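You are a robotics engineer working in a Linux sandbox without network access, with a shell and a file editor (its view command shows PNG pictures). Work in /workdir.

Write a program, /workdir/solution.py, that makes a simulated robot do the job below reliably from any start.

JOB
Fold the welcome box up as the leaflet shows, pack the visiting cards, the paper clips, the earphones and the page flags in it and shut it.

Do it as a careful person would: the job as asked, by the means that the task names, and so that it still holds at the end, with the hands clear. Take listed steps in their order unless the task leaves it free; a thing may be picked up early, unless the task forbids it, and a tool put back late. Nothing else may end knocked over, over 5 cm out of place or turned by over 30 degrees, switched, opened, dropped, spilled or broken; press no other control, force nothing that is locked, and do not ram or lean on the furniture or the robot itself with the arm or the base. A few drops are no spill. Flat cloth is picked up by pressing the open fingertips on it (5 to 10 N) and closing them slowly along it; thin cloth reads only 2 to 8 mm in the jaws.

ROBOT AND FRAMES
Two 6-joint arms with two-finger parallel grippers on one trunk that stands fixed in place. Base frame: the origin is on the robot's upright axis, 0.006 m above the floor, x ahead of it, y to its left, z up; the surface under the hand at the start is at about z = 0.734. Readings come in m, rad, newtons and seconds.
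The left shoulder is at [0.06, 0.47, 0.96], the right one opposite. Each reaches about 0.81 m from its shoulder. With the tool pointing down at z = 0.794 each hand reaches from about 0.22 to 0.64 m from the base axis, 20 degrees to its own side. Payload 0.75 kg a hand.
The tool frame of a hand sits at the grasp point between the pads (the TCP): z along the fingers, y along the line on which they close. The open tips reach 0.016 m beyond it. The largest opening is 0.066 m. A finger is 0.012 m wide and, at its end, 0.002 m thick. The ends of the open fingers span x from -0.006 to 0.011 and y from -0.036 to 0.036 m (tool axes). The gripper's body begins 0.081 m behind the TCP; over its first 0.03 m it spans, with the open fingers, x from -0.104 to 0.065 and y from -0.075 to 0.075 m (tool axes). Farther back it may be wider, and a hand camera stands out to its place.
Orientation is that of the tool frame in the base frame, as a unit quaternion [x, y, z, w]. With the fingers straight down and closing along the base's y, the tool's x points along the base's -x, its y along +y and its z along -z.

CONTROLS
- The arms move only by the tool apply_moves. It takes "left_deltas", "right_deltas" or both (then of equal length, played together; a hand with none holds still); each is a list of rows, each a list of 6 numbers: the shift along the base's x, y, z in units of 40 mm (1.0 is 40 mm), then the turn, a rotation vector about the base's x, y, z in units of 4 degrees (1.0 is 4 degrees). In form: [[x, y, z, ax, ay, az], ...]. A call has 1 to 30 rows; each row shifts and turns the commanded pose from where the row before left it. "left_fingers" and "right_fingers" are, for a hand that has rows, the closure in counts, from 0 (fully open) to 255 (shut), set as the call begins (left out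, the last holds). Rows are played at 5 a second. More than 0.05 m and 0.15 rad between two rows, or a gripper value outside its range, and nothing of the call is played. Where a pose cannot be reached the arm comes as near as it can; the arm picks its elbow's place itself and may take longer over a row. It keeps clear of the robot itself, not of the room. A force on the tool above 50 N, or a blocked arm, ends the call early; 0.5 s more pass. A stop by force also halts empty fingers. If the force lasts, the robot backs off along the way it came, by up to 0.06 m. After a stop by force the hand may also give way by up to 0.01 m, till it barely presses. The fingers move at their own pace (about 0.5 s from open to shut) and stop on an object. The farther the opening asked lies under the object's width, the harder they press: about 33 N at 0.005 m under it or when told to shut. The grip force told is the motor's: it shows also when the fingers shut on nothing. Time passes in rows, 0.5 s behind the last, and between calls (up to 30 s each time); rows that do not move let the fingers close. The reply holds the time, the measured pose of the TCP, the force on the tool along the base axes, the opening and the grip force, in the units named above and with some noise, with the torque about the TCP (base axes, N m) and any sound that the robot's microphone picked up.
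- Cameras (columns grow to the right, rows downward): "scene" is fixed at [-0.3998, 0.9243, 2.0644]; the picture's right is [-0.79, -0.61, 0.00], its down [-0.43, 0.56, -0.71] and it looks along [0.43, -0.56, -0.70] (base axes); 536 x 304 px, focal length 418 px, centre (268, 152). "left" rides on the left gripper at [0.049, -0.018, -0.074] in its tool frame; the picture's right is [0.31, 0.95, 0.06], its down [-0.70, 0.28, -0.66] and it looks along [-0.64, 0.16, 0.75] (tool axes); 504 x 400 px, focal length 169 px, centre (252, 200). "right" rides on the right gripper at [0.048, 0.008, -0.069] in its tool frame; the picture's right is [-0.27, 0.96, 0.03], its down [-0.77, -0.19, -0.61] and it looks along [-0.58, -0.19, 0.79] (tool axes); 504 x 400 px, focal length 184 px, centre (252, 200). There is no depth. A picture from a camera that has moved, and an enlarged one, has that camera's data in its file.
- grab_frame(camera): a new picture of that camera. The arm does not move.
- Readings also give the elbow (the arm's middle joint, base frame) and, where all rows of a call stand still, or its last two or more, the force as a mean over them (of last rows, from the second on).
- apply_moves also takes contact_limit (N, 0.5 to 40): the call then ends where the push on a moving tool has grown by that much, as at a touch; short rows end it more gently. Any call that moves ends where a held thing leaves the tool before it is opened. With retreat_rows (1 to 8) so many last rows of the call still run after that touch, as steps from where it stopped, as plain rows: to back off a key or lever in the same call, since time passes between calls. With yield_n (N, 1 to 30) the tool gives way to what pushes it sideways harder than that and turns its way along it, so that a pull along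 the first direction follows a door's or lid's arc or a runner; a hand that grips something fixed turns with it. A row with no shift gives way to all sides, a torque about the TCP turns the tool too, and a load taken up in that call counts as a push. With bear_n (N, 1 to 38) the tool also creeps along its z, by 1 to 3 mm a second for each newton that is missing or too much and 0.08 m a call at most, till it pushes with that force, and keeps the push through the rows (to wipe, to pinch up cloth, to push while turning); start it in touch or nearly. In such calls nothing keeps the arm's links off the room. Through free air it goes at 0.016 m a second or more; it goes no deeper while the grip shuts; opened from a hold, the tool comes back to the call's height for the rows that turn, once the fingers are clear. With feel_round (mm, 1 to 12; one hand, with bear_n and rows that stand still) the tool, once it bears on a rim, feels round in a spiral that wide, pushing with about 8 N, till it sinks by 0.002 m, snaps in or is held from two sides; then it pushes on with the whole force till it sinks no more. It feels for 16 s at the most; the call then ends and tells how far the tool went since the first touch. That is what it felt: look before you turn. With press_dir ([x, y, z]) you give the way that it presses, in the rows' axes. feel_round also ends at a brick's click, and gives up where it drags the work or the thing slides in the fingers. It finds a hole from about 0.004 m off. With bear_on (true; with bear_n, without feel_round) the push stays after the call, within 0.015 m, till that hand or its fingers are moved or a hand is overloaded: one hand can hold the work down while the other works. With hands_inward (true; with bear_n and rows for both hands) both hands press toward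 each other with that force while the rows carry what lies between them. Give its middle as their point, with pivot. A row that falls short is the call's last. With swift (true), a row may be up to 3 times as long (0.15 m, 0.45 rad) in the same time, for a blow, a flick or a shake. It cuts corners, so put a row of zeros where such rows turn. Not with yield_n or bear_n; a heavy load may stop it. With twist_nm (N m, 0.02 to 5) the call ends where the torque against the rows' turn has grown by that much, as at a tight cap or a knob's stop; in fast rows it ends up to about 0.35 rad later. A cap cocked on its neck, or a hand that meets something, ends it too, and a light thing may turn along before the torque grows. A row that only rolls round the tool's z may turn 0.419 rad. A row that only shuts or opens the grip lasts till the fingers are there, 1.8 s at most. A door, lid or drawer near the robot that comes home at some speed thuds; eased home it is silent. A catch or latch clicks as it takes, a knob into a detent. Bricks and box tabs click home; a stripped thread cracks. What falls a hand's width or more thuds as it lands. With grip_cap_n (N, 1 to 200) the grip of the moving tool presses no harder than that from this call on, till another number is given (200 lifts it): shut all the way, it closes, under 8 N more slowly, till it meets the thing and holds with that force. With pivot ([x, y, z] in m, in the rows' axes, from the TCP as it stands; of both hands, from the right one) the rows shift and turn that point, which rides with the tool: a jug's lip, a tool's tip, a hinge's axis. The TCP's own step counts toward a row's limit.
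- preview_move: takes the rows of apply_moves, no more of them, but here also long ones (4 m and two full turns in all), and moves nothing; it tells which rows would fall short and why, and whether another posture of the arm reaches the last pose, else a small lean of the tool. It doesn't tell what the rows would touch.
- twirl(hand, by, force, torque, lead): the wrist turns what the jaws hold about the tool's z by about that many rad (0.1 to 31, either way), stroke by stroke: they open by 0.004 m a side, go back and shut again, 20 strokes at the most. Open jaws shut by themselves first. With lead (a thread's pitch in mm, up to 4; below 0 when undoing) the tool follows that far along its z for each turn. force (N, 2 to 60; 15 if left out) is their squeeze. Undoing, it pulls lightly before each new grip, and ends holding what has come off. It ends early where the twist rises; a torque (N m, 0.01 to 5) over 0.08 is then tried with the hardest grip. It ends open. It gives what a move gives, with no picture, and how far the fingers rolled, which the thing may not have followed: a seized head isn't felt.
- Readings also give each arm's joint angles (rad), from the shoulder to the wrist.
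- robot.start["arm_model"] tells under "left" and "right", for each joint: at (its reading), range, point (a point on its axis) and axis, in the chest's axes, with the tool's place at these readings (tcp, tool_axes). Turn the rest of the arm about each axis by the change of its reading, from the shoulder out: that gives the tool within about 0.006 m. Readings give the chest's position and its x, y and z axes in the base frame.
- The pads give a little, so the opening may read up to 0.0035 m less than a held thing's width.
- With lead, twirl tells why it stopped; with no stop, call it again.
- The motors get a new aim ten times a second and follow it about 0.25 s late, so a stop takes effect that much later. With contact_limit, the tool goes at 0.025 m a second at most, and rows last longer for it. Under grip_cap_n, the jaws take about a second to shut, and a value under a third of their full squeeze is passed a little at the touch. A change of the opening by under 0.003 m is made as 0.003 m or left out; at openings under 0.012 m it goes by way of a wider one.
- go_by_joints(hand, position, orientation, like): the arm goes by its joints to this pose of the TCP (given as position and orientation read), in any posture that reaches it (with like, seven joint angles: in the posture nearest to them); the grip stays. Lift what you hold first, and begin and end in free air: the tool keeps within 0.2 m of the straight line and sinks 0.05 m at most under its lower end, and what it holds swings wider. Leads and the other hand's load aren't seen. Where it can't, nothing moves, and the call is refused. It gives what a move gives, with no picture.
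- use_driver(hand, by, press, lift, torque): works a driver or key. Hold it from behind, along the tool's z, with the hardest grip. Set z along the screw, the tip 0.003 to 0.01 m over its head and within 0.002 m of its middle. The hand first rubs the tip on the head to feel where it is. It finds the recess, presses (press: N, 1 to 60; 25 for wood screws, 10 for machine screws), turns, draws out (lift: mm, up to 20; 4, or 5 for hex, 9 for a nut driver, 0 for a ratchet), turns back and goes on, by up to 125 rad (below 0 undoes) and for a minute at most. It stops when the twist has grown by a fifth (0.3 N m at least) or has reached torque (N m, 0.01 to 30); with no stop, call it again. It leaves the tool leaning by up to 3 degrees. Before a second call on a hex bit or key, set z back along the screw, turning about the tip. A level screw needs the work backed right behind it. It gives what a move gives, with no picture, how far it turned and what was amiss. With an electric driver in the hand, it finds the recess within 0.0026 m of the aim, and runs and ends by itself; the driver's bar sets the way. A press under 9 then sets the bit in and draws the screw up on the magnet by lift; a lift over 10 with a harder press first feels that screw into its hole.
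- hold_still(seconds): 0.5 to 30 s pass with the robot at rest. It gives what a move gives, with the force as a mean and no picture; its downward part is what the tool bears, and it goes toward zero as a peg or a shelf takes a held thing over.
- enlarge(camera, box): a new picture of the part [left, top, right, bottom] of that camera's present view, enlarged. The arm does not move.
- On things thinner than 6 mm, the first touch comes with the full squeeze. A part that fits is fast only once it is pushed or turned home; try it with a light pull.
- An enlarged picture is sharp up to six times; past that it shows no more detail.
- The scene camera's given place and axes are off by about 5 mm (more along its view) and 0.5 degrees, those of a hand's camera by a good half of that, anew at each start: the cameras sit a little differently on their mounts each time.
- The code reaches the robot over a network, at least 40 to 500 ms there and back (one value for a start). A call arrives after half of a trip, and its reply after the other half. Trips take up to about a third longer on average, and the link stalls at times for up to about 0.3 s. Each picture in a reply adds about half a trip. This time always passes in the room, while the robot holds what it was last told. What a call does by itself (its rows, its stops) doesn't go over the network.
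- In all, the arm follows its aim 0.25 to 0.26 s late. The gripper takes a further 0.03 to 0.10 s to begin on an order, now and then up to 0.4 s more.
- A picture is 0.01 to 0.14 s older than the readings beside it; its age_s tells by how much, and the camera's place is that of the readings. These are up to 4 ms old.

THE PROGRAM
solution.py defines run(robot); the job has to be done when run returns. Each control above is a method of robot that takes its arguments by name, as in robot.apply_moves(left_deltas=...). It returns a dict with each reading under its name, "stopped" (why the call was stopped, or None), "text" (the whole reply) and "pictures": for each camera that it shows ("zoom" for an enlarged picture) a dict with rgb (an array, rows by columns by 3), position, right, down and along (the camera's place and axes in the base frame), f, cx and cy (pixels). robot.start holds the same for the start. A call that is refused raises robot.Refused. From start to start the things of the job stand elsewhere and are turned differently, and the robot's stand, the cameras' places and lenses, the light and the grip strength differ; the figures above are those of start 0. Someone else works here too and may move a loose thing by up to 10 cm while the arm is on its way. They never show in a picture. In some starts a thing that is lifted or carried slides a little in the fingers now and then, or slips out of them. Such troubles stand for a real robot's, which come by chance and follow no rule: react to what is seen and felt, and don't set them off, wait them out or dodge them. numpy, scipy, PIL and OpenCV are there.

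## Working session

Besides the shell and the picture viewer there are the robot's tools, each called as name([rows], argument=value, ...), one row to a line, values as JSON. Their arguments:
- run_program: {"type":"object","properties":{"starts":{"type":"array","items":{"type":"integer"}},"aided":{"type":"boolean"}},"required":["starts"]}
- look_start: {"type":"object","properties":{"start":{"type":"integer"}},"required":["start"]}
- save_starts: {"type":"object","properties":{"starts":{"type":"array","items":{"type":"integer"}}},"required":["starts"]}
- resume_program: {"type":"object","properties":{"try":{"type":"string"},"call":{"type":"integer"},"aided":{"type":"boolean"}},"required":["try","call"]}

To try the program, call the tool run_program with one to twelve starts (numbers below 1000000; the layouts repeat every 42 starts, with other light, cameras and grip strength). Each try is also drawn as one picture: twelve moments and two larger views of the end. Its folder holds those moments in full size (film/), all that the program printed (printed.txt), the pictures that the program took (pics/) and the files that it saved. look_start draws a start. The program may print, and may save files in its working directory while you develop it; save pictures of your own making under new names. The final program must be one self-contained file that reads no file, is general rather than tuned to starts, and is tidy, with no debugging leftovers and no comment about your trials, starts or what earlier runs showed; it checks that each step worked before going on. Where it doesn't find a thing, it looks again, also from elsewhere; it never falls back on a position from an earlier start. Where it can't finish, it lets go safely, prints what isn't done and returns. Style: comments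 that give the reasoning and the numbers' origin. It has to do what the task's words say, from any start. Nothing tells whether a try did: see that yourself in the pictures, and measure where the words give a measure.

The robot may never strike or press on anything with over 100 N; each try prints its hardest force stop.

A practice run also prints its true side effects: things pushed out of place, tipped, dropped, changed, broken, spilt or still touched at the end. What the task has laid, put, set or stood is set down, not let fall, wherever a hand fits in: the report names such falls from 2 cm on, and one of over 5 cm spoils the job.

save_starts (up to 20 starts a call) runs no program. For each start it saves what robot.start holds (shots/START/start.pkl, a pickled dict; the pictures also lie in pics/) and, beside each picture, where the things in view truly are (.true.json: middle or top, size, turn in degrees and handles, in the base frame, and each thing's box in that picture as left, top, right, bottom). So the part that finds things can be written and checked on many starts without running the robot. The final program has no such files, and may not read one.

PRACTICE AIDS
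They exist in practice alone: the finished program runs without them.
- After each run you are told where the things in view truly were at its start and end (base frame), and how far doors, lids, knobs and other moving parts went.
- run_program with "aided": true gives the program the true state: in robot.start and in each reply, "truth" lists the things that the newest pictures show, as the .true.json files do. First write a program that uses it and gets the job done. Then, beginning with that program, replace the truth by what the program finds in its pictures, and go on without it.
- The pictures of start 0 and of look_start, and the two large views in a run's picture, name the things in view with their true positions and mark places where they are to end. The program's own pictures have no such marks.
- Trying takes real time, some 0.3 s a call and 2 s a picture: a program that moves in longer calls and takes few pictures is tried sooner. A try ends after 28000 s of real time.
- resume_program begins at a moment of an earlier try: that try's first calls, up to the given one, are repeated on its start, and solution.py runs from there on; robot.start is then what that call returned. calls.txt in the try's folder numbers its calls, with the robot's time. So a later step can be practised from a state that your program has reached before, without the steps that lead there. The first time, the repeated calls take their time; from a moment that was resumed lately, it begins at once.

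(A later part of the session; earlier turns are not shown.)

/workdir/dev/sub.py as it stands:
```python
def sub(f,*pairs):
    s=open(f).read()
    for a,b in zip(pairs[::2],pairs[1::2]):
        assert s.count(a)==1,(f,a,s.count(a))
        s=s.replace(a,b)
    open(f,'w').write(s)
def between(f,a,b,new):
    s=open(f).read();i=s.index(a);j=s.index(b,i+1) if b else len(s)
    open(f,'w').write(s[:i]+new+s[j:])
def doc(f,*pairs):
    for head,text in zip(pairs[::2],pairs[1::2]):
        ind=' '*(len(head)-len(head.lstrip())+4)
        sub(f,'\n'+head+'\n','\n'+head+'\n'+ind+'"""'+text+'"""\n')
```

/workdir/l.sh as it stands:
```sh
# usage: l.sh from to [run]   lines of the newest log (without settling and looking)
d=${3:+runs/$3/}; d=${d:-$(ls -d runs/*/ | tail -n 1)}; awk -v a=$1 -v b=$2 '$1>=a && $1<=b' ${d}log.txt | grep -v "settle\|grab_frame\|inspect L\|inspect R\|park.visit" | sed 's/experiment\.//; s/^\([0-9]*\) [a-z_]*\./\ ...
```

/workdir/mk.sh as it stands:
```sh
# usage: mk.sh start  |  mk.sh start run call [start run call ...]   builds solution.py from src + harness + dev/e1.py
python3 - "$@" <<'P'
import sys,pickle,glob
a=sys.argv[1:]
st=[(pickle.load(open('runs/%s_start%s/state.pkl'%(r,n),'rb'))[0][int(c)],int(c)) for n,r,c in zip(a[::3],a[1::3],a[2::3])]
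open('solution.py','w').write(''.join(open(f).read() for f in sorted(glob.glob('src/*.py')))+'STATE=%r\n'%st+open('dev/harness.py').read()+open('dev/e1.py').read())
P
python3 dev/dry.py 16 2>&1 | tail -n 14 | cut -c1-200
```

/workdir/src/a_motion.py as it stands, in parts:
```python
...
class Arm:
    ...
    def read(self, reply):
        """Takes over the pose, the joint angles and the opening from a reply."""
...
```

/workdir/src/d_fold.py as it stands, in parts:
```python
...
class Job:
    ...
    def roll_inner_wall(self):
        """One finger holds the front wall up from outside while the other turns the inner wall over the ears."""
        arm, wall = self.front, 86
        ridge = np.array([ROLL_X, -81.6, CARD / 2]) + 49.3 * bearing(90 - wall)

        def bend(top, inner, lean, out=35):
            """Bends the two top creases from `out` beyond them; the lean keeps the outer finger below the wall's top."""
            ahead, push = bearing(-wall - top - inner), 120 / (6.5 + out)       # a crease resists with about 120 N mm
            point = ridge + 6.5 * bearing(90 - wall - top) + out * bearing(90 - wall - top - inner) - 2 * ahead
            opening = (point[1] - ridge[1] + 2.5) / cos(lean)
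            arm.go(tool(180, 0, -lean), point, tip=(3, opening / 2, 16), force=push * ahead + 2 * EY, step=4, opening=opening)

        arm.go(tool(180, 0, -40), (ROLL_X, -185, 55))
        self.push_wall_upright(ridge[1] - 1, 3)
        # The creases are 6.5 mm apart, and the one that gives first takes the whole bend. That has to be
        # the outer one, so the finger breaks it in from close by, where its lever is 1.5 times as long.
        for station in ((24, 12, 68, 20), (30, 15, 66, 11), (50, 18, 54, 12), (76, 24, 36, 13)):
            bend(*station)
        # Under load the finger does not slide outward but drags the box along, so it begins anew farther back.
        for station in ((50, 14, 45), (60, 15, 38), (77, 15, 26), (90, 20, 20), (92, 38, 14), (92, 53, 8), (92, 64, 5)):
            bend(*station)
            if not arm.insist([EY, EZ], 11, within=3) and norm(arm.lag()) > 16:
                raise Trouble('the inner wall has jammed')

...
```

```bash
cd /workdir && sh l.sh 333 420 | grep -v UNREACH
```

```text
340 roll_and_press R 0,-201,171.1 e0,-1,1 F-9,-3,1 
344 TRACK True err -2,-3,-0.2 at 403,28,9 t762
344 MEASURE LB=86/88
344 MEASURE RB=86/87
345 fetch_tray L -92,-1,116.9 e1,-1,2 F2,-6,-1 w65.5 box2,3,0 
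346 fetch_tray L -93,-1,25.3 e0,-1,0 F-1,1,-2 
347 fetch_tray L -93,0,24.0 e0,0,-1 F-1,1,-2 w2.2 LS76 RB86 box1,2,0 
348 fetch_tray L -93,0,24.0 e0,0,-1 F-1,0,-2 w2.2 
349 fetch_tray L -91,1,25.6 e2,1,1 F4,-7,-1 box2,5,1 
350 fetch_tray L -91,0,25.7 e2,0,1 F2,-4,-2 w65.9 box3,4,1 
351 fetch_tray L -91,0,25.7 e2,0,1 F3,-5,-2 
352 fetch_tray L -90,0,117.2 e3,0,2 F1,-1,4 
356 TRACK True err -2,-3,-0.2 at 407,1,0 t790
356 MEASURE LB=88/88
356 MEASURE RB=86/86
357 pin_ears L 2,81,111.9 e2,1,2 F0,2,-3 w65.9 box2,3,0 
358 pin_ears L 1,80,66.0 e1,0,0 F4,-3,-4 
361 pin_ears L 1,80,49.6 e1,0,1 f0,-1,-8 F6,-3,-12 LS78 RS76 LB90 RB89 
362 pin_ears L 1,79,47.7 e1,0,0 f0,-1,-12 F3,-3,-15 w58.5 LS81 RS79 LB92 RB90 
363 pin_ears L 1,78,45.4 e1,0,-0 f0,-1,-12 F4,-4,-15 w52.9 LS84 RS82 
364 pin_ears L 1,78,43.4 e1,0,-0 f0,-1,-12 F2,-2,-15 w47.4 LS86 RS85 LB93 
365 pin_ears L 1,78,41.1 e1,0,-0 f0,-1,-12 F4,-3,-15 w42.5 LS89 RS88 LF87 LB92 
366 pin_ears L 0,78,38.3 e0,0,-1 f0,-1,-12 F3,-4,-16 w36.6 LS92 RS90 LF89 RF88 LB93 
367 press L 0,78,38.0 e0,0,-0 f0,-1,-27 F1,-2,-31 RS92 LB94 
371 TRACK True err -1,-2,-0.1 at 408,2,0 t815
372 roll_and_press R 37,-198,111.3 e-1,-3,1 F-6,-2,3 w0.0 RF89 box1,2,0 
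373 roll_inner_wall R 39,-188,56.0 e1,-3,1 F4,1,-2 box2,2,0 
374 push_wall_upright R 36,-140,62.4 e-2,2,2 f0,2,0 F5,3,-2 w15.9 
375 push_wall_upright R 35,-128,68.3 e-3,2,1 f0,2,0 F-1,-1,-2 w32.9 
376 push_wall_upright R 35,-112,73.6 e-3,3,2 f0,2,0 F5,1,-4 w50.0 WT54 
377 push_wall_upright R 36,-94,78.4 e-2,1,2 f0,2,0 F3,3,-4 w50.0 FW55 WT55 
378 push_wall_upright R 37,-86,41.0 e-1,0,2 f0,3,0 F5,5,-2 LF90 RF90 FW86 
379 bend R 31,-69,73.2 e-7,5,-2 f0,6,-2 F-1,0,-3 w36.3 FW90 WT54 
380 bend R 28,-71,61.7 e-10,6,-4 f0,7,-4 F-3,1,4 w27.4 LB95 RB91 box2,2,1 
381 bend R 28,-67,58.0 e-10,3,-4 f0,5,-6 F0,3,3 w27.4 WT59 box2,3,1 
382 bend R 30,-65,54.1 e-8,1,1 f0,1,-6 F5,3,-3 w27.4 LB96 RB93 WT69 IW10 box3,4,1 
383 bend R 33,-50,74.2 e-5,2,-0 f0,3,-3 F-1,1,-5 w51.4 FW81 WT59 IW7 
384 bend R 33,-47,67.3 e-5,0,-0 f0,3,-3 F4,4,-2 w51.4 FW80 WT69 IW8 
385 bend R 34,-43,56.6 e-4,1,1 f0,2,-3 F6,5,-2 w48.5 FW83 WT80 IW10 
386 bend R 34,-42,44.5 e-4,2,1 f0,1,-3 F7,5,-4 w45.9 LF89 RF89 WT90 IW16 
387 bend R 34,-45,39.2 e-4,4,7 f0,0,-2 F8,6,-8 w40.0 LF90 FW84 WT89 IW26 
388 insist R 34,-46,36.8 e-4,3,5 f0,1,-5 F5,5,-10 RF90 WT87 IW33 
389 insist R 34,-47,34.2 e-4,3,2 f0,1,-8 F0,0,-8 FW85 WT85 IW39 
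390 insist R 34,-48,32.1 e-4,1,0 f0,0,-9 F2,1,-8 WT84 IW44 
391 bend R 33,-51,28.5 e-5,4,4 f0,0,-2 F6,5,-5 w32.9 LB95 RB92 FW86 WT83 IW52 box3,3,1 
392 insist R 33,-51,28.5 e-5,4,4 f0,-1,-4 F0,0,-2 LB96 STOP stopped in row 1 (right hand): the held thing left the tool; the comma
393 insist R 33,-51,27.9 e-5,4,3 f0,-1,-4 F6,6,-10 LB95 IW53 
394 insist R 33,-55,22.7 e-5,0,-2 f0,-2,-5 F5,4,-8 FW88 WT85 IW62 tab-48.0,11.3 
395 bend R 33,-57,21.0 e-5,4,0 f0,-1,-1 F8,6,-6 w27.8 RB91 IW65 tab-50.6,9.2 
396 insist R 33,-57,20.9 e-5,3,-0 f0,-3,-0 F6,3,-2 
397 insist R 33,-58,20.6 e-5,3,-0 f0,-4,1 F3,-1,-0 LB94 WT86 tab-51.0,9.0 
398 pinch_walls R 34,-72,13.5 e-4,1,-5 f0,0,-10 F3,3,0 w22.6 LS91 RS91 RB90 FW89 WT90 IW70 tab-58.1,4.5 box2,2,1 STOP stopped in row 3 (right hand): the held thing left t
399 pinch_walls R 34,-73,11.4 e-4,0,-7 f0,0,-10 F3,1,-6 w22.6 LS92 RS92 LB93 RB88 IW71 tab-59.6,3.9 box2,2,0 
400 pinch_walls R 34,-72,6.8 e-4,1,-3 f0,0,-13 F3,2,-17 w23.3 WT91 tab-59.5,3.9 
401 tilt R 34,-72,6.2 e-4,2,-1 f0,0,-3 F9,7,-7 tab-59.6,3.8 box3,2,1 
402 tilt R 36,-78,6.1 e-2,-2,-0 f0,0,-3 F-4,-6,-2 w8.9 RB89 FW90 WT69 IW111 tab-75.5,3.2 box3,3,1 
403 tilt R 36,-78,6.2 e-2,0,0 f0,0,-3 F-6,-8,-1 WT68 IW112 tab-75.5,3.4 
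404 pinch_walls R 36,-78,5.9 e0,0,-0 f0,0,-8 F5,5,-12 WT70 IW110 tab-75.6,3.1 
405 let_go L -2,78,145.3 e-1,2,-3 F1,-1,4 LB87 RB86 
406 get_on_wall L -78,29,97.7 e-2,-1,-2 F-3,7,3 w0.0 LS91 RS90 
407 get_on_wall L -68,-72,70.7 e-2,4,-3 F4,-8,-2 LS90 RS89 
408 get_on_wall L -67,-72,62.2 e-1,4,-4 F0,-3,-3 RS88 WT71 
412 get_on_wall L -66,-76,53.6 e0,0,6 F3,-8,-8 WT72 IW108 BW-1 tab-75.6,2.9 box3,3,1 tilt1 
413 press L -66,-76,53.5 e0,0,-0 f0,-5,-17 F-2,-5,-18 WT73 IW107 tab-75.6,2.8 
414 work_tabs_in 
415 work_tabs_in R 36,-79,5.5 e0,0,-1 f0,0,-8 F5,4,-11 w8.5 WT74 IW106 tab-75.6,2.7 
416 press R 36,-79,5.7 e0,0,0 F-5,-4,0 
417 work_tabs_in R 37,-78,5.9 e1,1,0 F-6,-5,3 w15.5 LS89 RS89 FW89 WT86 IW94 tab-74.4,1.5 box3,2,1 click click
418 press L -67,-76,51.3 e0,0,-1 f0,-9,-35 F-3,-3,-29 LS90 RS90 WT93 IW86 
419 work_tabs_in FW90 WT95 IW84 box2,1,1 
420 get_off_wall L -68,-78,74.2 e-2,-2,0 F0,0,5 FW89 
```

resume_program(try="101_start108", call=268, aided=true)

```text
start 108: the program ran to its end; ended at 821 s after 97 calls; force stops 0; side effects: none; picture: runs/105_start108/film.png
truly, at the start (base frame, m): welcome box middle [0.34, -0.078, 0.732], turned -4.0 degrees; visiting cards middle [0.569, 0.331, 0.741], turned -62.0 degrees; welcome box inside top [0.341, -0.076, 0.733], turned -4.0 degrees; paper clips middle [0.362, -0.44, 0.739], turned -129.0 degrees; earphones middle [0.649, 0.151, 0.741], turned 5.0 degrees; page flags middle [0.475, -0.369, 0.74], turned -25.0 degrees; welcome box right front ear middle [0.444, -0.193, 0.732], turned to -0.0 degrees (shut 90.0, open 0.0); welcome box inner wall middle [0.33, -0.239, 0.732], turned to 0.0 degrees (shut 90.0, open 0.0); welcome box wall top middle [0.332, -0.212, 0.732],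 turned to -0.0 degrees (shut 90.0, open 0.0); welcome box front wall middle [0.333, -0.184, 0.732], turned to -0.0 degrees (shut 90.0, open 0.0); welcome box back wall middle [0.347, 0.028, 0.732], turned to -0.0 degrees (shut 90.0, open 0.0); welcome box lid middle [0.354, 0.129, 0.732], turned to 0.0 degrees (shut 90.0, open 0.0); welcome box left back ear middle [0.237, 0.035, 0.732], turned to 0.0 degrees (shut 90.0, open 0.0); welcome box right back ear middle [0.458, 0.02, 0.732], turned to 0.0 degrees (shut 90.0, open 0.0); welcome box left lid wing middle [0.254, 0.138, 0.732], turned to 0.0 degrees (shut 90.0, open 0.0); welcome box right lid wing middle [0.455, 0.125, 0.732], turned to 0.0 degrees (shut 90.0, open 0.0)
truly, at the end (base frame, m): welcome box middle [0.406, 0.006, 0.732], turned 5.0 degrees; visiting cards middle [0.569, 0.331, 0.741], turned -62.0 degrees; welcome box inside top [0.406, 0.008, 0.733], turned 5.0 degrees; earphones middle [0.649, 0.151, 0.741], turned 5.0 degrees; page flags middle [0.475, -0.369, 0.74], turned -25.0 degrees; welcome box wall top middle [0.414, -0.072, 0.78], turned to 93.8 degrees (shut 90.0, open 0.0); welcome box right front ear middle [0.471, -0.067, 0.756], turned to 89.6 degrees (shut 90.0, open 0.0); welcome box inner wall middle [0.413, -0.068, 0.756], turned to 85.4 degrees (shut 90.0, open 0.0); welcome box front wall middle [0.414, -0.075, 0.756], turned to 89.4 degrees (shut 90.0, open 0.0); welcome box right side middle [0.492, 0.014, 0.756], turned to 89.8 degrees (shut 90.0, open 0.0); welcome box left front ear middle [0.357, -0.077, 0.756], turned to 89.6 degrees (shut 90.0, open 0.0); welcome box left side middle [0.32, -0.002, 0.756], turned to 89.8 degrees (shut 90.0, open 0.0); welcome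 box right back ear middle [0.458, 0.091, 0.756], turned to 86.5 degrees (shut 90.0, open 0.0); fuse module middle [0.44, 0.46, 0.748], turned -116.0 degrees; welcome box left back ear middle [0.34, 0.079, 0.756], turned to 87.9 degrees (shut 90.0, open 0.0); welcome box back wall middle [0.396, 0.112, 0.732], turned to -0.0 degrees (shut 90.0, open 0.0)
truly, parts that move: welcome box right front ear turns from 90 (shut) to 0 (open) degrees: -0 at the start, -4.1 to 144.5 on the way, 89.6 at the end; welcome box inner wall turns from 90 (shut) to 0 (open) degrees: 0 at the start, 0 to 117 on the way, 85.4 at the end; welcome box wall top turns from 90 (shut) to 0 (open) degrees: -0 at the start, -0 to 98 on the way, 93.8 at the end; welcome box front wall turns from 90 (shut) to 0 (open) degrees: -0 at the start, -0 to 94.3 on the way, 89.4 at the end; welcome box back wall turns from 90 (shut) to 0 (open) degrees: -0 at the start, -0.8 to 0.4 on the way, -0 at the end; welcome box lid turns from 90 (shut) to 0 (open) degrees: 0 at the start, -0.3 to 0 on the way, -0.3 at the end; welcome box left back ear turns from 90 (shut) to 0 (open) degrees: 0 at the start, 0 to 147.3 on the way, 87.9 at the end; welcome box right back ear turns from 90 (shut) to 0 (open) degrees: 0 at the start, 0 to 145.1 on the way, 86.5 at the end
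365 end t820 LS90 RS90 LF90 RF90 LB88 RB86 FW89 WT94 IW85
```

resume_program(try="098_start117", call=403, aided=true)

```text
start 117: the program ran to its end; ended at 1179 s after 88 calls; force stops 0; side effects: none; picture: runs/106_start117/film.png
truly, at the start (base frame, m): welcome box middle [0.332, -0.106, 0.738], turned 1.0 degrees; visiting cards middle [0.407, 0.25, 0.747], turned -48.0 degrees; welcome box inside top [0.332, -0.104, 0.74], turned 1.0 degrees; paper clips middle [0.498, 0.206, 0.747], turned -174.0 degrees; earphones middle [0.352, -0.45, 0.748], turned 109.0 degrees; page flags middle [0.48, -0.445, 0.746], turned -113.0 degrees; welcome box inner wall middle [0.335, -0.267, 0.738], turned to 0.0 degrees (shut 90.0, open 0.0); welcome box wall top middle [0.335, -0.24, 0.738], turned to -0.0 degrees (shut 90.0, open 0.0); welcome box right front ear middle [0.445, -0.211, 0.738], turned to -0.0 degrees (shut 90.0, open 0.0); welcome box back wall middle [0.33, 0.001, 0.738], turned to -0.0 degrees (shut 90.0, open 0.0); welcome box lid middle [0.329, 0.102, 0.738], turned to 0.0 degrees (shut 90.0, open 0.0); welcome box front wall middle [0.334, -0.212, 0.738], turned to -0.0 degrees (shut 90.0, open 0.0); welcome box right lid wing middle [0.429, 0.107, 0.738], turned to 0.0 degrees (shut 90.0, open 0.0); welcome box right back ear middle [0.441, 0.002, 0.738], turned to 0.0 degrees (shut 90.0, open 0.0); welcome box left lid wing middle [0.228, 0.103, 0.738], turned to 0.0 degrees (shut 90.0, open 0.0); welcome box left back ear middle [0.22, -0.002, 0.738], turned to 0.0 degrees (shut 90.0, open 0.0)
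truly, at the end (base frame, m): welcome box middle [0.411, 0.003, 0.738], turned 1.0 degrees; visiting cards middle [0.584, 0.335, 0.747], turned 0.0 degrees; welcome box inside top [0.411, 0.005, 0.74], turned 1.0 degrees; paper clips middle [0.602, 0.436, 0.747], turned -90.0 degrees; page flags middle [0.48, -0.445, 0.746], turned -113.0 degrees; welcome box wall top middle [0.413, -0.076, 0.787], turned to 93.6 degrees (shut 90.0, open 0.0); welcome box right front ear middle [0.47, -0.074, 0.763], turned to 89.6 degrees (shut 90.0, open 0.0); welcome box inner wall middle [0.413, -0.072, 0.763], turned to 85.6 degrees (shut 90.0, open 0.0); welcome box front wall middle [0.413, -0.079, 0.763], turned to 89.4 degrees (shut 90.0, open 0.0); welcome box right side middle [0.498, 0.005, 0.763], turned to 89.8 degrees (shut 90.0, open 0.0); welcome box left front ear middle [0.356, -0.077, 0.763], turned to 89.6 degrees (shut 90.0, open 0.0); welcome box left side middle [0.325, 0.001, 0.763], turned to 89.8 degrees (shut 90.0, open 0.0); fuse carrier middle [0.372, 0.423, 0.758], turned -60.0 degrees; welcome box right back ear middle [0.469, 0.084, 0.763], turned to 86.4 degrees (shut 90.0, open 0.0); fuse block middle [0.372, 0.423, 0.747], turned -60.0 degrees; welcome box left back ear middle [0.351, 0.082, 0.763], turned to 85.7 degrees (shut 90.0, open 0.0)
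truly, parts that move: welcome box inner wall turns from 90 (shut) to 0 (open) degrees: 0 at the start, -0.7 to 111.9 on the way, 85.6 at the end; welcome box wall top turns from 90 (shut) to 0 (open) degrees: -0 at the start, -0.8 to 94.5 on the way, 93.6 at the end; welcome box right front ear turns from 90 (shut) to 0 (open) degrees: -0 at the start, -21.9 to 146.9 on the way, 89.6 at the end; welcome box back wall turns from 90 (shut) to 0 (open) degrees: -0 at the start, -0.5 to 0.6 on the way, -0 at the end; welcome box lid turns from 90 (shut) to 0 (open) degrees: 0 at the start, 0 to 0 on the way, -0 at the end; welcome box front wall turns from 90 (shut) to 0 (open) degrees: -0 at the start, -0 to 95.2 on the way, 89.4 at the end; welcome box right lid wing turns from 90 (shut) to 0 (open) degrees: 0 at the start, 0 to 0.2 on the way, 0.2 at the end; welcome box right back ear turns from 90 (shut) to 0 (open) degrees: 0 at the start, 0 to 144.9 on the way, 86.4 at the end
491 end t1178 LS90 RS90 LF90 RF90 LB86 RB86 FW89 WT94 IW86
```

```bash
cd /workdir && for r in 105_start108 106_start117; do sh l.sh 268 620 $r | grep -v "UNREACH\|MEASURE\|push_wall\|get_o\|pin_ears\|release_w" | cut -c1-130; echo; done
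```

```text
276 roll_and_press R 1,-200,171.1 e1,0,1 F5,1,1 
280 TRACK True err -2,-3,-0.3 at 401,-2,4 t663
290 press L 1,78,37.6 e0,0,-2 f0,-1,-27 F-1,1,-30 LS92 RS89 LF89 RF87 RB89 
294 TRACK True err -1,-2,-0.3 at 403,-1,4 t687
295 roll_and_press R 37,-196,109.2 e-1,-1,-1 F-4,-1,1 w0.0 box1,2,0 
296 roll_inner_wall R 37,-186,57.7 e-1,-1,3 F5,3,-2 
302 bend R 31,-67,75.8 e-7,7,1 f0,6,-2 F0,2,-5 w37.0 LB94 RB91 WT23 box2,3,1 
303 bend R 31,-69,69.4 e-7,8,3 f0,7,-4 F0,3,0 w27.8 RS90 LB95 RB92 WT26 box3,4,1 
304 bend R 31,-63,66.2 e-7,7,4 f0,5,-6 F3,4,-4 w27.8 WT38 IW9 
305 bend R 32,-59,57.8 e-6,7,5 f0,1,-6 F3,1,-3 w27.8 LB94 WT60 IW11 box3,5,1 
306 bend R 36,-52,71.4 e-2,-1,-3 f0,3,-3 F0,1,-2 w51.4 LB98 RB97 WT42 IW7 box5,8,3 
307 insist R 36,-52,72.8 e-2,-1,-2 f0,3,-0 F1,2,-2 WT41 
308 bend R 37,-46,67.8 e-1,1,0 f0,3,-3 F6,6,-2 w51.4 RB98 WT50 IW9 box5,9,3 
309 bend R 37,-42,58.1 e-1,2,2 f0,2,-3 F6,6,-5 w48.5 WT66 IW12 box5,9,4 
310 insist R 37,-42,57.7 e-1,2,2 f0,1,-4 F4,4,-6 
311 insist R 37,-41,57.6 e-1,2,2 f0,1,-5 F0,1,-5 
312 insist R 37,-43,56.4 e-1,1,1 f0,0,-5 F4,2,-5 FW89 WT70 
313 bend R 37,-43,50.4 e-1,2,7 f0,1,-3 F8,8,-9 w45.9 FW87 WT80 IW16 
314 insist R 37,-42,49.8 e-1,2,6 f0,2,-6 F6,8,-12 FW88 WT79 IW18 
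315 insist R 37,-43,43.1 e-1,2,-0 f0,3,-8 F0,3,-6 LB99 RB99 WT90 IW17 
316 bend R 37,-45,39.1 e-1,4,7 f0,0,-2 F7,6,-9 w39.6 LB98 RB98 WT98 IW18 box5,9,3 
317 insist R 37,-45,37.0 e-1,4,5 f0,1,-5 F1,0,-8 IW23 
318 insist R 37,-47,34.0 e-1,2,2 f0,1,-8 F1,2,-11 IW29 
319 insist R 37,-49,30.8 e-1,0,-1 f0,0,-9 F3,3,-9 IW38 
320 bend R 36,-50,30.4 e-2,5,5 f0,0,-2 F8,6,-6 w32.9 RB97 IW40 box5,8,3 
321 insist R 36,-51,29.9 e-2,4,5 f0,-1,-5 F-1,-1,-8 IW41 
322 insist R 36,-52,28.0 e-2,3,3 f0,-1,-8 F-1,-1,-10 IW45 
323 insist R 37,-54,25.4 e-1,1,0 f0,-2,-9 F-1,-2,-9 IW52 
324 bend R 36,-56,24.6 e-2,5,4 f0,-1,-1 F5,3,-4 w27.8 FW89 IW56 tab-52.8,6.0 box4,8,3 
325 insist R 36,-56,24.6 e-2,5,4 f0,-2,-3 F5,2,-5 tab-52.8,6.1 
326 insist R 36,-56,24.0 e-2,4,3 f0,-3,-5 F2,0,-7 RB96 IW58 tab-54.5,5.2 
327 insist R 36,-58,23.2 e-2,2,2 f0,-4,-6 F4,0,-8 RS91 IW61 tab-57.1,4.0 
328 insist R 36,-58,23.2 e-2,2,2 f0,-4,-8 F2,-3,-10 
329 insist R 36,-58,23.2 e-2,2,2 f0,-4,-9 F4,-2,-10 
330 insist R 36,-58,23.1 e-2,2,2 f0,-5,-10 F-3,-6,-11 
331 pinch_walls R 37,-69,21.0 e-1,4,-0 f0,0,-10 F2,0,-10 w23.3 LB97 
332 pinch_walls R 36,-68,18.6 e-2,5,-0 f0,0,-13 F-2,-4,-10 w23.3 LB98 
333 pinch_walls R 36,-67,15.7 e-2,6,-1 f0,0,-16 F-4,-6,-13 w23.7 tab-57.2,3.9 
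334 pinch_walls R 35,-66,12.6 e-3,7,-1 f0,0,-19 F-3,-6,-15 w23.7 
335 pinch_walls R 34,-65,10.6 e-4,8,0 f0,0,-22 F1,0,-19 w24.1 LB97 
336 pinch_walls R 34,-65,9.5 e-4,8,1 f0,0,-25 F2,0,-20 w24.1 
337 tilt R 34,-66,10.8 e-4,8,1 f0,0,-3 F5,1,-2 LB98 WT97 IW62 box4,7,3 
338 tilt R 35,-73,11.5 e-3,3,1 f0,0,-3 F-4,-6,3 w8.5 FW90 WT70 IW110 tab-75.6,3.2 box4,8,3 
339 tilt R 33,-73,12.0 e-5,5,0 f0,0,-3 F-9,-11,2 LB97 RB95 WT63 IW117 tab-75.5,3.8 box4,7,2 
340 pinch_walls R 33,-73,11.4 e0,0,-1 f0,0,-8 F6,6,-8 WT66 IW114 tab-75.6,3.5 
341 let_go L 1,68,149.4 e2,-3,-0 F0,1,4 LS91 RS90 LB88 RB86 WT67 IW113 tab-75.5,3.4 box4,2,2 
350 press L -67,-76,52.8 e0,0,-0 f0,-5,-17 F-2,-2,-16 BW-1 tab-75.6,3.3 box4,2,2 tilt1 
351 work_tabs_in 
352 work_tabs_in R 33,-79,11.1 e0,-1,-1 f0,0,-8 F2,3,-9 w8.5 WT72 IW108 tab-75.5,3.0 
353 press R 33,-79,11.2 e0,0,0 F-2,-1,5 tab-75.6,2.9 
354 work_tabs_in R 34,-77,13.8 e1,2,3 F-4,-4,4 w14.4 LS89 RS89 FW89 WT84 IW95 tab-74.4,1.6 box4,2,2 click click
355 press L -67,-76,50.4 e0,0,-1 f0,-9,-35 F-4,-3,-27 LS90 RS90 WT93 IW87 BW-1 box4,2,2 tilt1 
356 work_tabs_in FW90 WT95 IW85 box3,1,2 
365 TRACK True err -1,-3,-0.1 at 405,3,5 t820

410 roll_and_press R -1,-201,170.5 e-1,-1,1 F-2,-1,-1 
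414 TRACK True err -7,-4,0.1 at 404,-2,1 t1012
425 press L 0,74,35.8 e0,-2,-1 f0,-1,-27 F0,-1,-32 LS92 RS91 LF89 LB94 RB93 
429 TRACK True err -7,-3,-0.0 at 404,-1,1 t1041
430 roll_and_press R 38,-197,111.9 e0,-2,2 F-6,-2,2 w0.0 RS92 box7,2,0 
431 roll_inner_wall R 36,-187,58.2 e-2,-2,3 F4,1,-3 
437 insist R 36,-84,41.1 e-2,2,2 f0,0,0 F4,3,-2 IW25 
438 bend R 33,-69,76.3 e-5,5,1 f0,6,-2 F-2,1,-4 w36.2 WT8 box8,3,1 
439 bend R 32,-71,68.9 e-6,5,3 f0,7,-4 F0,4,-0 w27.7 LB96 WT10 IW28 
440 bend R 32,-66,65.5 e-6,5,3 f0,5,-6 F2,5,-3 w27.7 RB95 WT17 IW40 
441 bend R 33,-62,58.9 e-5,4,6 f0,1,-6 F3,3,-4 w27.7 WT34 IW43 
442 bend R 35,-49,75.4 e-3,2,1 f0,3,-3 F0,0,-4 w51.8 WT24 IW32 
443 bend R 35,-45,69.0 e-3,2,1 f0,3,-3 F6,6,-4 w51.8 WT29 IW38 
444 bend R 35,-42,58.9 e-3,2,3 f0,2,-3 F6,5,-5 w49.0 WT39 IW45 
445 insist R 35,-41,57.3 e-3,3,1 f0,2,-5 F2,3,-5 WT40 IW46 
446 bend R 35,-41,46.4 e-3,3,3 f0,1,-3 F5,5,-5 w46.4 WT56 IW47 
447 insist R 35,-42,45.1 e-3,3,2 f0,0,-4 F3,4,-4 WT58 
448 insist R 35,-42,44.6 e-3,3,1 f0,-1,-4 F-1,-2,-6 
449 bend R 36,-45,38.0 e-2,4,6 f0,0,-2 F5,6,-6 w39.9 FW88 WT65 IW53 
450 insist R 36,-45,34.9 e-2,4,3 f0,0,-5 F4,4,-7 IW57 tab-34.1,28.3 
451 insist R 35,-46,32.8 e-3,3,1 f0,-1,-6 F-3,-4,-4 FW89 WT66 IW60 tab-35.4,25.8 
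452 insist R 34,-47,31.7 e-4,2,-0 f0,-3,-6 F3,0,-4 LB95 IW62 tab-36.8,23.7 
453 bend R 34,-50,28.7 e-4,4,4 f0,0,-2 F6,4,-6 w32.8 IW69 tab-41.1,18.4 
454 insist R 34,-51,28.1 e-4,4,3 f0,-1,-4 F5,2,-4 WT67 IW70 tab-41.8,17.5 
455 insist R 34,-52,27.1 e-4,3,2 f0,-2,-5 F1,-1,-6 IW72 tab-43.2,16.2 
456 insist R 34,-53,25.7 e-4,2,1 f0,-3,-6 F1,-3,-5 WT68 IW74 tab-44.8,14.7 
457 bend R 34,-57,23.8 e-4,4,3 f0,-1,-1 F7,5,-3 w27.6 WT69 IW81 tab-50.3,10.5 
458 insist R 34,-56,23.7 e-4,4,3 f0,-1,-3 F3,-1,-3 IW80 tab-49.7,10.9 
459 insist R 34,-57,23.4 e-4,3,2 f0,-3,-4 F2,-2,-5 IW81 tab-50.6,10.4 
460 insist R 34,-59,21.5 e-4,1,1 f0,-4,-5 F1,-3,-4 FW90 IW86 tab-54.0,8.4 
461 pinch_walls R 31,-74,11.5 e-7,-1,-8 f0,0,-10 F5,3,-4 w23.2 WT70 IW95 tab-62.3,5.0 
462 pinch_walls R 27,-74,1.0 e-11,-1,-8 f0,0,-13 F-2,-4,-11 w22.9 WT69 IW97 tab-64.0,4.6 
463 tilt R 31,-72,2.4 e-7,2,-3 f0,0,-3 F8,8,-3 WT68 IW96 tab-61.9,5.3 
464 tilt R 34,-78,2.5 e-4,-2,-2 f0,0,-3 F-4,-5,4 w8.7 WT69 IW111 tab-75.6,3.2 box8,4,1 
465 tilt R 33,-77,2.4 e-5,1,-3 f0,0,-3 F-9,-11,6 WT68 IW112 tab-75.6,3.3 
466 pinch_walls R 33,-77,2.2 e0,0,-0 f0,0,-8 F3,4,-7 
467 let_go L -1,71,146.8 e-1,-2,-0 F2,0,4 LB86 RB86 box8,3,1 
476 press L -66,-76,50.8 e0,0,-0 f0,-5,-17 F-4,2,-16 tab-75.6,3.2 box8,2,1 
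477 work_tabs_in WT70 IW110 tab-75.6,3.1 
478 work_tabs_in R 32,-79,1.8 e-1,0,-1 f0,0,-8 F-2,-1,-7 w8.7 WT72 IW108 tab-75.6,2.9 
479 press R 33,-79,2.1 e0,0,0 F-5,-5,6 WT73 IW107 tab-75.6,2.8 
480 work_tabs_in R 34,-78,5.9 e1,1,4 F-3,-3,4 w14.7 LS89 RS89 WT81 IW98 tab-74.3,2.0 click click
481 press L -66,-76,49.4 e0,0,-1 f0,-9,-35 F-6,2,-28 WT85 IW94 
482 work_tabs_in LS90 RS90 WT94 IW86 box7,2,1 
491 TRACK True err -6,-4,-0.1 at 405,-1,1 t1178
```

```bash
cd /workdir && python3 - <<'EOF'
exec(open('dev/sub.py').read())
sub('src/d_fold.py','''        # Under load the finger does not slide outward but drags the box along, so it begins anew farther back.
''','''        bend(30, 15, 60, 16)        # it backs off: under load it would not slide outward, but drag the box along
''')
EOF
sh mk.sh 108 101 268 108 101 333 117 098 403 122 100 320
```

```text
dry ok
```

resume_program(try="100_start122", call=320, aided=true)

```text
start 122: the simulator could not run this start; take another
```

```bash
cd /workdir && sh l.sh 320 620 | grep -v "UNREACH\|MEASURE\|push_wall\|get_o\|release_w" | cut -c1-130
```

```text
329 roll_and_press R 0,-200,170.1 e0,0,0 F-5,-3,1 
333 TRACK True err -1,4,0.6 at 399,10,6 t730
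334 pin_ears L -1,80,111.1 e-1,0,1 F0,0,-3 w65.9 
335 pin_ears L -1,81,66.4 e-1,1,0 F4,-4,-3 
337 pin_ears L 3,80,51.3 e3,0,2 f0,-1,-8 F3,-2,-12 LS73 RS69 LB88 box5,-6,0 
338 pin_ears L 3,79,49.1 e3,0,-0 f0,-1,-12 F1,-3,-15 w58.0 LS76 RS73 RB84 
339 pin_ears L 3,79,46.8 e3,0,-0 f0,-1,-12 F2,-2,-16 w52.2 LS79 RS76 
340 pin_ears L 3,79,45.0 e3,0,0 f0,-1,-12 F2,-2,-16 w47.2 LS82 RS78 box4,-7,-1 
341 pin_ears L 2,79,42.5 e2,1,-1 f0,-1,-12 F1,-4,-15 w42.1 LS86 RS81 LB87 RB83 
342 pin_ears L 3,79,39.6 e3,1,-1 f0,-1,-12 F3,-3,-15 w35.6 LS89 RS85 LF87 LB86 RB82 box3,-8,-1 
343 press L 5,81,36.5 e2,3,-3 f0,-1,-27 F1,-1,-30 LS92 RS89 LF89 RF87 LB80 RB68 BW1 box-2,-13,-4 tilt1 
347 TRACK True err 1,5,0.6 at 400,0,3 t753
348 roll_and_press R 38,-196,108.9 e0,-1,-1 F-7,-3,2 w0.0 box-1,-5,-1 tilt1 
349 roll_inner_wall R 37,-185,55.7 e-1,0,1 F-2,0,-3 
355 bend R 34,-69,74.6 e-4,5,-0 f0,6,-2 F-1,2,-5 w37.4 RS91 RB65 WT28 box0,-3,-1 
356 bend R 34,-70,67.9 e-4,6,2 f0,7,-4 F-2,5,-1 w28.4 LB81 RB66 WT31 box0,-2,0 
357 bend R 34,-65,64.7 e-4,6,2 f0,5,-6 F4,5,-3 w28.1 RS90 WT45 IW7 
358 bend R 34,-61,56.5 e-4,4,3 f0,1,-6 F3,3,-6 w28.1 RS91 WT68 IW9 
359 bend R 33,-68,66.0 e-5,5,-4 f0,6,-3 F-3,1,-3 w28.1 LB80 RB64 WT42 IW3 box-1,-3,-1 
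360 bend R 34,-52,70.0 e-4,-1,-4 f0,3,-3 F3,5,3 w51.5 LB81 FW91 WT57 IW6 BW2 box-1,-2,-1 tilt2 
361 insist R 35,-49,72.9 e-3,2,-2 f0,2,0 F1,3,3 FW90 WT55 
362 bend R 35,-47,65.4 e-3,0,-2 f0,3,-3 F6,8,-4 w51.5 WT64 IW8 box-1,-2,-1 tilt1 
363 bend R 37,-45,55.2 e-1,-1,-1 f0,2,-3 F9,9,-6 w48.2 RS92 LB80 WT70 IW17 box0,-1,0 
364 bend R 38,-45,45.4 e0,-1,2 f0,1,-3 F8,9,-8 w45.0 WT73 IW34 box1,0,0 
365 bend R 38,-47,34.4 e0,2,2 f0,0,-2 F6,5,-6 w39.2 RS91 WT90 IW36 box1,-1,0 
366 bend R 37,-51,29.6 e-1,4,5 f0,0,-2 F7,5,-8 w33.5 LB79 RB62 WT98 
367 insist R 37,-53,26.7 e-1,2,2 f0,-1,-5 F5,6,-8 IW42 
368 bend R 36,-56,23.9 e-2,5,3 f0,-1,-1 F7,4,-4 w25.9 RB61 IW49 box0,-2,-1 
369 insist R 36,-56,23.9 e-2,5,3 f0,-2,-3 F2,-1,-6 LB78 
370 insist R 36,-58,22.3 e-2,2,1 f0,-3,-4 F6,3,-8 RB60 WT99 IW54 
371 pinch_walls R 37,-71,17.3 e-1,2,-3 f0,0,-10 F6,5,-10 w23.4 RB59 WT98 IW58 tab-54.9,4.0 box0,-3,-1 
372 pinch_walls R 36,-71,15.3 e-2,2,0 f0,0,-13 F-2,-1,-17 w24.5 
373 pinch_walls R 37,-71,13.8 e-1,2,1 f0,0,-16 F0,1,-20 w24.5 LB77 tab-55.0,4.0 
374 pinch_walls R 37,-71,13.3 e-1,2,1 f0,0,-19 F2,2,-22 w24.5 
375 pinch_walls R 37,-71,12.8 e-1,2,2 f0,0,-22 F-4,-3,-25 w24.5 
376 pinch_walls R 37,-71,12.7 e-1,2,2 f0,0,-25 F-4,-2,-29 w24.5 tab-55.1,4.0 
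377 tilt R 37,-71,12.8 e-1,3,1 f0,0,-3 F6,6,-5 tab-55.2,4.0 
378 tilt R 38,-78,12.8 e0,-2,1 f0,0,-3 F-7,-7,-1 w8.6 RS92 LB78 RB60 WT69 IW111 tab-75.6,3.2 box1,-2,-1 
379 tilt R 37,-78,13.3 e-1,0,1 f0,0,-3 F-9,-8,-1 LB77 RB59 WT62 IW118 tab-75.5,3.9 box0,-2,-1 
380 pinch_walls R 37,-78,13.2 e0,0,-0 f0,0,-8 F6,7,-12 WT65 IW115 tab-75.5,3.6 box0,-3,-1 
```

```bash
cd /workdir && d=$(ls -d runs/*/ | tail -n 1); echo $d; ls $d; tail -n 4 $d/log.txt | cut -c1-200; tail -n 3 $d/calls.txt $d/printed.txt; df -h /workdir /tmp | cat; free -g; du -sh runs
```

```text
runs/107_start122/
log.txt
pics
printed.txt
solution.py
377 pinch_walls.tilt R 37,-71,12.8 e-1,3,1 f0,0,-3 F6,6,-5 tab-55.2,4.0 
378 pinch_walls.tilt R 38,-78,12.8 e0,-2,1 f0,0,-3 F-7,-7,-1 w8.6 RS92 LB78 RB60 WT69 IW111 tab-75.6,3.2 box1,-2,-1 
379 pinch_walls.tilt R 37,-78,13.3 e-1,0,1 f0,0,-3 F-9,-8,-1 LB77 RB59 WT62 IW118 tab-75.5,3.9 box0,-2,-1 
380 roll_and_press.pinch_walls R 37,-78,13.2 e0,0,-0 f0,0,-8 F6,7,-12 WT65 IW115 tab-75.5,3.6 box0,-3,-1 
==> runs/107_start122//printed.txt <==
Filesystem      Size  Used Avail Use% Mounted on
/dev/vda        252G  7.9G   74G  10% /
/dev/vda        252G  7.9G   74G  10% /
               total        used        free      shared  buff/cache   available
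Mem:               3           0           3           0           0           3
Swap:              0           0           0
6.3G	runstail: cannot open 'runs/107_start122//calls.txt' for reading: No such file or directory
```

resume_program(try="100_start122", call=320, aided=true)

```text
start 122: the program ran to its end; ended at 887 s after 95 calls; force stops 0; side effects: none; picture: runs/108_start122/film.png
truly, at the start (base frame, m): welcome box middle [0.457, -0.136, 0.748], turned -9.0 degrees; visiting cards middle [0.631, 0.281, 0.757], turned 67.0 degrees; welcome box inside top [0.457, -0.135, 0.75], turned -9.0 degrees; paper clips middle [0.446, 0.353, 0.757], turned -49.0 degrees; earphones middle [0.277, -0.365, 0.757], turned 170.0 degrees; page flags middle [0.497, -0.53, 0.755], turned 146.0 degrees; welcome box left lid wing middle [0.39, 0.087, 0.748], turned to 0.0 degrees (shut 90.0, open 0.0); welcome box left back ear middle [0.364, -0.015, 0.748], turned to 0.0 degrees (shut 90.0, open 0.0); welcome box lid middle [0.489, 0.068, 0.748], turned to 0.0 degrees (shut 90.0, open 0.0); welcome box back wall middle [0.473, -0.031, 0.748], turned to -0.0 degrees (shut 90.0, open 0.0); welcome box lid flap middle [0.504, 0.164, 0.748], turned to 0.0 degrees (shut 90.0, open 0.0); welcome box left side middle [0.347, -0.119, 0.748], turned to 0.0 degrees (shut 90.0, open 0.0); welcome box left front ear middle [0.33, -0.225, 0.748], turned to -0.0 degrees (shut 90.0, open 0.0); welcome box right lid wing middle [0.589, 0.056, 0.748], turned to 0.0 degrees (shut 90.0, open 0.0); welcome box right back ear middle [0.583, -0.049, 0.748], turned to 0.0 degrees (shut 90.0, open 0.0); welcome box front wall middle [0.44, -0.241, 0.748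], turned to -0.0 degrees (shut 90.0, open 0.0)
truly, at the end (base frame, m): welcome box middle [0.397, -0.005, 0.748], turned 1.0 degrees; visiting cards middle [0.631, 0.281, 0.757], turned 67.0 degrees; welcome box inside top [0.397, -0.003, 0.75], turned 1.0 degrees; paper clips middle [0.503, 0.426, 0.757], turned 90.0 degrees; earphones middle [0.277, -0.365, 0.757], turned 170.0 degrees; page flags middle [0.497, -0.53, 0.755], turned 146.0 degrees; welcome box wall top middle [0.399, -0.083, 0.797], turned to 93.3 degrees (shut 90.0, open 0.0); welcome box inner wall middle [0.399, -0.08, 0.773], turned to 85.9 degrees (shut 90.0, open 0.0); welcome box front wall middle [0.399, -0.087, 0.773], turned to 89.4 degrees (shut 90.0, open 0.0); welcome box right side middle [0.484, -0.003, 0.773], turned to 89.7 degrees (shut 90.0, open 0.0); welcome box left side middle [0.311, -0.006, 0.773], turned to 89.8 degrees (shut 90.0, open 0.0); fuse carrier middle [0.399, 0.435, 0.768], turned -52.0 degrees; welcome box right back ear middle [0.457, 0.085, 0.773], turned to 67.1 degrees (shut 90.0, open 0.0); fuse block middle [0.399, 0.435, 0.757], turned -52.0 degrees; welcome box left back ear middle [0.335, 0.081, 0.773], turned to 71.0 degrees (shut 90.0, open 0.0); welcome box back wall middle [0.395, 0.101, 0.748], turned to -0.0 degrees (shut 90.0, open 0.0)
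truly, parts that move: welcome box left lid wing turns from 90 (shut) to 0 (open) degrees: 0 at the start, 0 to 0 on the way, 0 at the end; welcome box left back ear turns from 90 (shut) to 0 (open) degrees: 0 at the start, 0 to 146.5 on the way, 71 at the end; welcome box lid turns from 90 (shut) to 0 (open) degrees: 0 at the start, -0.2 to 0 on the way, 0 at the end; welcome box back wall turns from 90 (shut) to 0 (open) degrees: -0 at the start, -0.1 to 2.3 on the way, -0 at the end; welcome box lid flap turns from 90 (shut) to 0 (open) degrees: 0 at the start, 0 to 0 on the way, 0 at the end; welcome box left side turns from 90 (shut) to 0 (open) degrees: 0 at the start, 0 to 129.5 on the way, 89.8 at the end; welcome box left front ear turns from 90 (shut) to 0 (open) degrees: -0 at the start, -13.5 to 144 on the way, 89.6 at the end; welcome box right lid wing turns from 90 (shut) to 0 (open) degrees: 0 at the start, 0 to 0 on the way, 0 at the end
415 end t887 LS90 RS90 LF90 RF90 LB71 RB67 FW89 WT93 IW86
```

```bash
cd /workdir && sh l.sh 340 620 | grep -v "UNREACH\|MEASURE\|push_wall\|get_o\|release_w\|pin_ears\|insist\|pinch_w" | cut -c1-130
```

```text
343 press L 4,81,35.2 e1,2,-5 f0,-1,-27 F1,-1,-29 LS92 RS90 LF89 RF87 LB77 RB58 IW1 BW1 box-12,-19,-8 tilt1 
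347 TRACK True err 1,5,0.7 at 390,-6,-1 t753
348 roll_and_press R 39,-195,110.3 e1,0,0 F-7,-2,3 w0.0 RB57 box-1,-5,-1 tilt1 
349 roll_inner_wall R 39,-185,57.1 e1,0,2 F1,1,-2 
355 bend R 34,-69,75.4 e-4,5,1 f0,6,-2 F-1,0,-5 w37.1 RS92 RB56 IW3 BW1 box-1,-3,-1 
356 bend R 33,-71,67.8 e-5,5,2 f0,7,-4 F2,6,-2 w28.1 WT32 box-1,-2,-1 
357 bend R 33,-66,64.5 e-5,5,2 f0,5,-6 F2,4,-4 w28.1 WT45 IW7 
358 bend R 34,-62,57.1 e-4,4,4 f0,1,-6 F4,4,-5 w27.7 WT66 IW9 
359 bend R 33,-68,66.8 e-5,5,-3 f0,6,-3 F-2,1,-3 w27.4 RB54 WT40 IW3 
360 bend R 36,-53,70.5 e-2,-2,-4 f0,3,-3 F2,6,3 w50.8 RS91 LB78 RB55 FW91 WT56 IW6 BW2 box1,-1,0 tilt2 
362 bend R 36,-47,67.0 e-2,1,-1 f0,3,-3 F5,7,-4 w51.1 LB77 WT63 IW8 
363 bend R 37,-45,55.9 e-1,-1,0 f0,2,-3 F8,9,-7 w47.9 RS92 RB54 WT69 IW16 box2,0,0 
364 bend R 39,-45,45.6 e1,-1,2 f0,1,-3 F7,10,-8 w44.6 WT73 IW34 box3,1,0 
365 bend R 39,-47,36.2 e1,2,4 f0,0,-2 F5,6,-7 w40.0 RB53 WT84 IW39 box3,0,0 
367 bend R 37,-52,29.1 e-1,3,4 f0,0,-2 F6,6,-7 w32.8 RS91 LB76 RB52 WT97 IW40 box2,-1,0 
370 bend R 37,-56,24.6 e-1,4,4 f0,-1,-1 F5,5,-5 w27.4 LB74 RB50 IW49 box1,-2,0 
380 tilt R 37,-72,12.7 e-1,2,1 f0,0,-3 F6,8,-5 tab-55.2,4.0 
381 tilt R 39,-79,13.2 e1,-3,1 f0,0,-3 F-3,-2,-0 w8.6 WT70 IW110 BW1 tab-75.5,3.2 box2,-3,0 
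382 tilt R 38,-79,12.8 e0,-1,1 f0,0,-3 F-6,-7,-0 RS92 RB45 WT64 IW116 tab-75.6,3.8 
384 let_go L 4,96,153.0 e3,2,3 F0,0,4 RS88 LB71 RB67 WT67 IW113 tab-75.5,3.5 
385 recentre R 37,-77,7.8 e0,1,-2 F-5,-6,-4 w14.0 LS88 FW89 WT71 IW103 tab-70.2,3.4 box1,-5,0 
386 recentre R 37,-78,7.6 e0,0,-2 F-1,-1,-1 w8.3 FW90 IW109 tab-75.6,3.0 box1,-3,0 
387 recentre R 35,-77,7.7 e-2,1,0 F9,7,-3 box-1,-2,0 
388 recentre R 35,-77,7.6 e-2,1,-0 F-1,-2,-0 w14.4 FW89 IW102 tab-69.6,3.5 box-1,-5,0 
392 TRACK True err -0,4,0.6 at 405,-1,1 t818
398 press L -67,-76,53.1 e-1,1,-0 f0,-2,-7 F0,-3,-9 box-2,-4,0 
399 work_tabs_in R 35,-77,7.7 e-3,0,0 F4,4,0 w8.3 FW90 WT73 IW108 tab-75.7,2.9 box-3,-3,1 
400 press L -67,-76,52.7 e0,0,-0 f0,-5,-17 F-2,-2,-19 IW107 tab-75.6,2.8 
401 work_tabs_in 
402 work_tabs_in R 35,-77,7.5 e-3,0,-0 F0,-1,-1 w8.6 
403 press R 35,-77,7.3 e0,0,-0 F-5,-4,0 tab-75.5,2.8 
404 work_tabs_in R 35,-77,7.3 e0,0,-0 F-1,-1,-0 w14.8 LS89 RS89 WT87 IW92 tab-74.4,1.2 box-4,-3,1 click click
405 press L -70,-76,50.1 e-3,-1,-1 f0,-9,-35 F-2,2,-32 LS90 RS90 WT94 IW86 box-6,-4,1 
406 work_tabs_in 
415 TRACK True err -0,3,0.5 at 397,-2,2 t887
```

```bash
cd /workdir && cat src/*.py > solution.py && cp solution.py final_109.py && python3 -c "import solution" && grep -n "truth\|pickle\|open(" solution.py; grep -n "def fetch_tray" -A62 solution.py
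```

```text
1299:    def fetch_tray(self):
1300-        """Slides the open tray back to the work place by its near side wall: 40 mm off, the front hand cannot reach into it."""
1301-        arm, axes, spot = self.back, tool(90, -14, 10), np.array([-93.0, 0.0, 25.0])        # the wall leans out by 14 degrees
1302-        if norm(self.rig.frame.origin - self.home.origin) > 20 or abs(self.rig.frame.yaw) > 7:
1303-            arm.swing(axes, spot + 90 * EZ, opening=WIDE)
1304-            arm.go(axes, spot, spot, step=15)
1305-            arm.grip(20)
1306-            self.rig.frame = self.home
1307-            arm.go(axes, spot, spot, step=5)
1308-            arm.release()
1309-            arm.nudge(90 * EZ)
1310-            self.inspect(arm, *BACK_EARS)
1311-
1312-    def pin_ears(self):
1313-        """Lays one finger on each back ear; drawn together, the ears hold both sides upright and the box down."""
1314-        arm, axes, flank = self.back, tool(90, 0, 58), (22.4, 0, -29)       # the fingers' edge, 45 mm from their tips
1315-        arm.swing(axes, (0, 80, 110), flank, opening=WIDE)
1316-        arm.nudge(-44 * EZ)
1317-        arm.settle()
1318-        arm.go(axes, (0, 80, 49), tip=flank, force=(0, -1, -8), step=3)
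1319-        # Until the ears stand on the base, a hard push wedges them apart and they swing out.
1320-        for opening in (60, 54, 49, 44, 38):
1321-            arm.go(axes, (0, 75 + opening / 15, arm.where()[2] - 2), tip=flank, force=(0, -1, -12), step=3, opening=opening)
1322-        # The ears turn on their creases, so only the table's friction keeps the box from sliding.
1323-        arm.press((0, -1, -27))
1324-        if not 32 < arm.where()[2] < 43:        # 38 with the sides upright
1325-            raise Trouble('the fingers have missed the back ears')
1326-        self.keep_holding(arm)
1327-
1328-    def roll_inner_wall(self):
1329-        """One finger holds the front wall up from outside while the other turns the inner wall over the ears."""
1330-        arm, wall = self.front, 86
1331-        ridge = np.array([ROLL_X, -81.6, CARD / 2]) + 49.3 * bearing(90 - wall)
1332-
1333-        def bend(top, inner, lean, out=35):
1334-            """Bends the two top creases from `out` beyond them; the lean keeps the outer finger below the wall's top."""
1335-            ahead, push = bearing(-wall - top - inner), 120 / (6.5 + out)       # a crease resists with about 120 N mm
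1336-            point = ridge + 6.5 * bearing(90 - wall - top) + out * bearing(90 - wall - top - inner) - 2 * ahead
1337-            opening = (point[1] - ridge[1] + 2.5) / cos(lean)
1338-            arm.go(tool(180, 0, -lean), point, tip=(3, opening / 2, 16), force=push * ahead + 2 * EY, step=4, opening=opening)
1339-
1340-        arm.go(tool(180, 0, -40), (ROLL_X, -185, 55))
1341-        self.push_wall_upright(ridge[1] - 1, 3)
1342-        # The creases are 6.5 mm apart, and the one that gives first takes the whole bend. That has to be
1343-        # the outer one, so the finger breaks it in from close by, where its lever is 1.5 times as long.
1344-        for station in ((24, 12, 68, 20), (30, 15, 66, 11), (50, 18, 54, 12), (76, 24, 36, 13)):
1345-            bend(*station)
1346-        bend(30, 15, 60, 16)        # it backs off: under load it would not slide outward, but drag the box along
1347-        for station in ((50, 14, 45), (60, 15, 38), (77, 15, 26), (90, 20, 20), (92, 38, 14), (92, 53, 8), (92, 64, 5)):
1348-            bend(*station)
1349-            if not arm.insist([EY, EZ], 11, within=3) and norm(arm.lag()) > 16:
1350-                raise Trouble('the inner wall has jammed')
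1351-
1352-    def pinch_walls(self):
1353-        """Slides the fingers down over the rolled wall and pinches the inner wall against the outer one."""
1354-        arm = self.front
1355-
1356-        def tilt(angle, y, **options):
1357-            arm.go(tool(180, 0, -angle), *[(ROLL_X, y, np.clip(arm.where()[2], 5, 12))] * 5, force=-3 * EZ, **options)
1358-
1359-        for _ in range(6):
1360-            for down in range(10, 28, 3):       # no harder than it takes to wedge the fingers down over both walls
1361-                arm.go(tool(180, 0, -4), (ROLL_X, -73, np.clip(arm.where()[2] - 2, 8, 22)), force=-down * EZ, step=3, opening=23)
```

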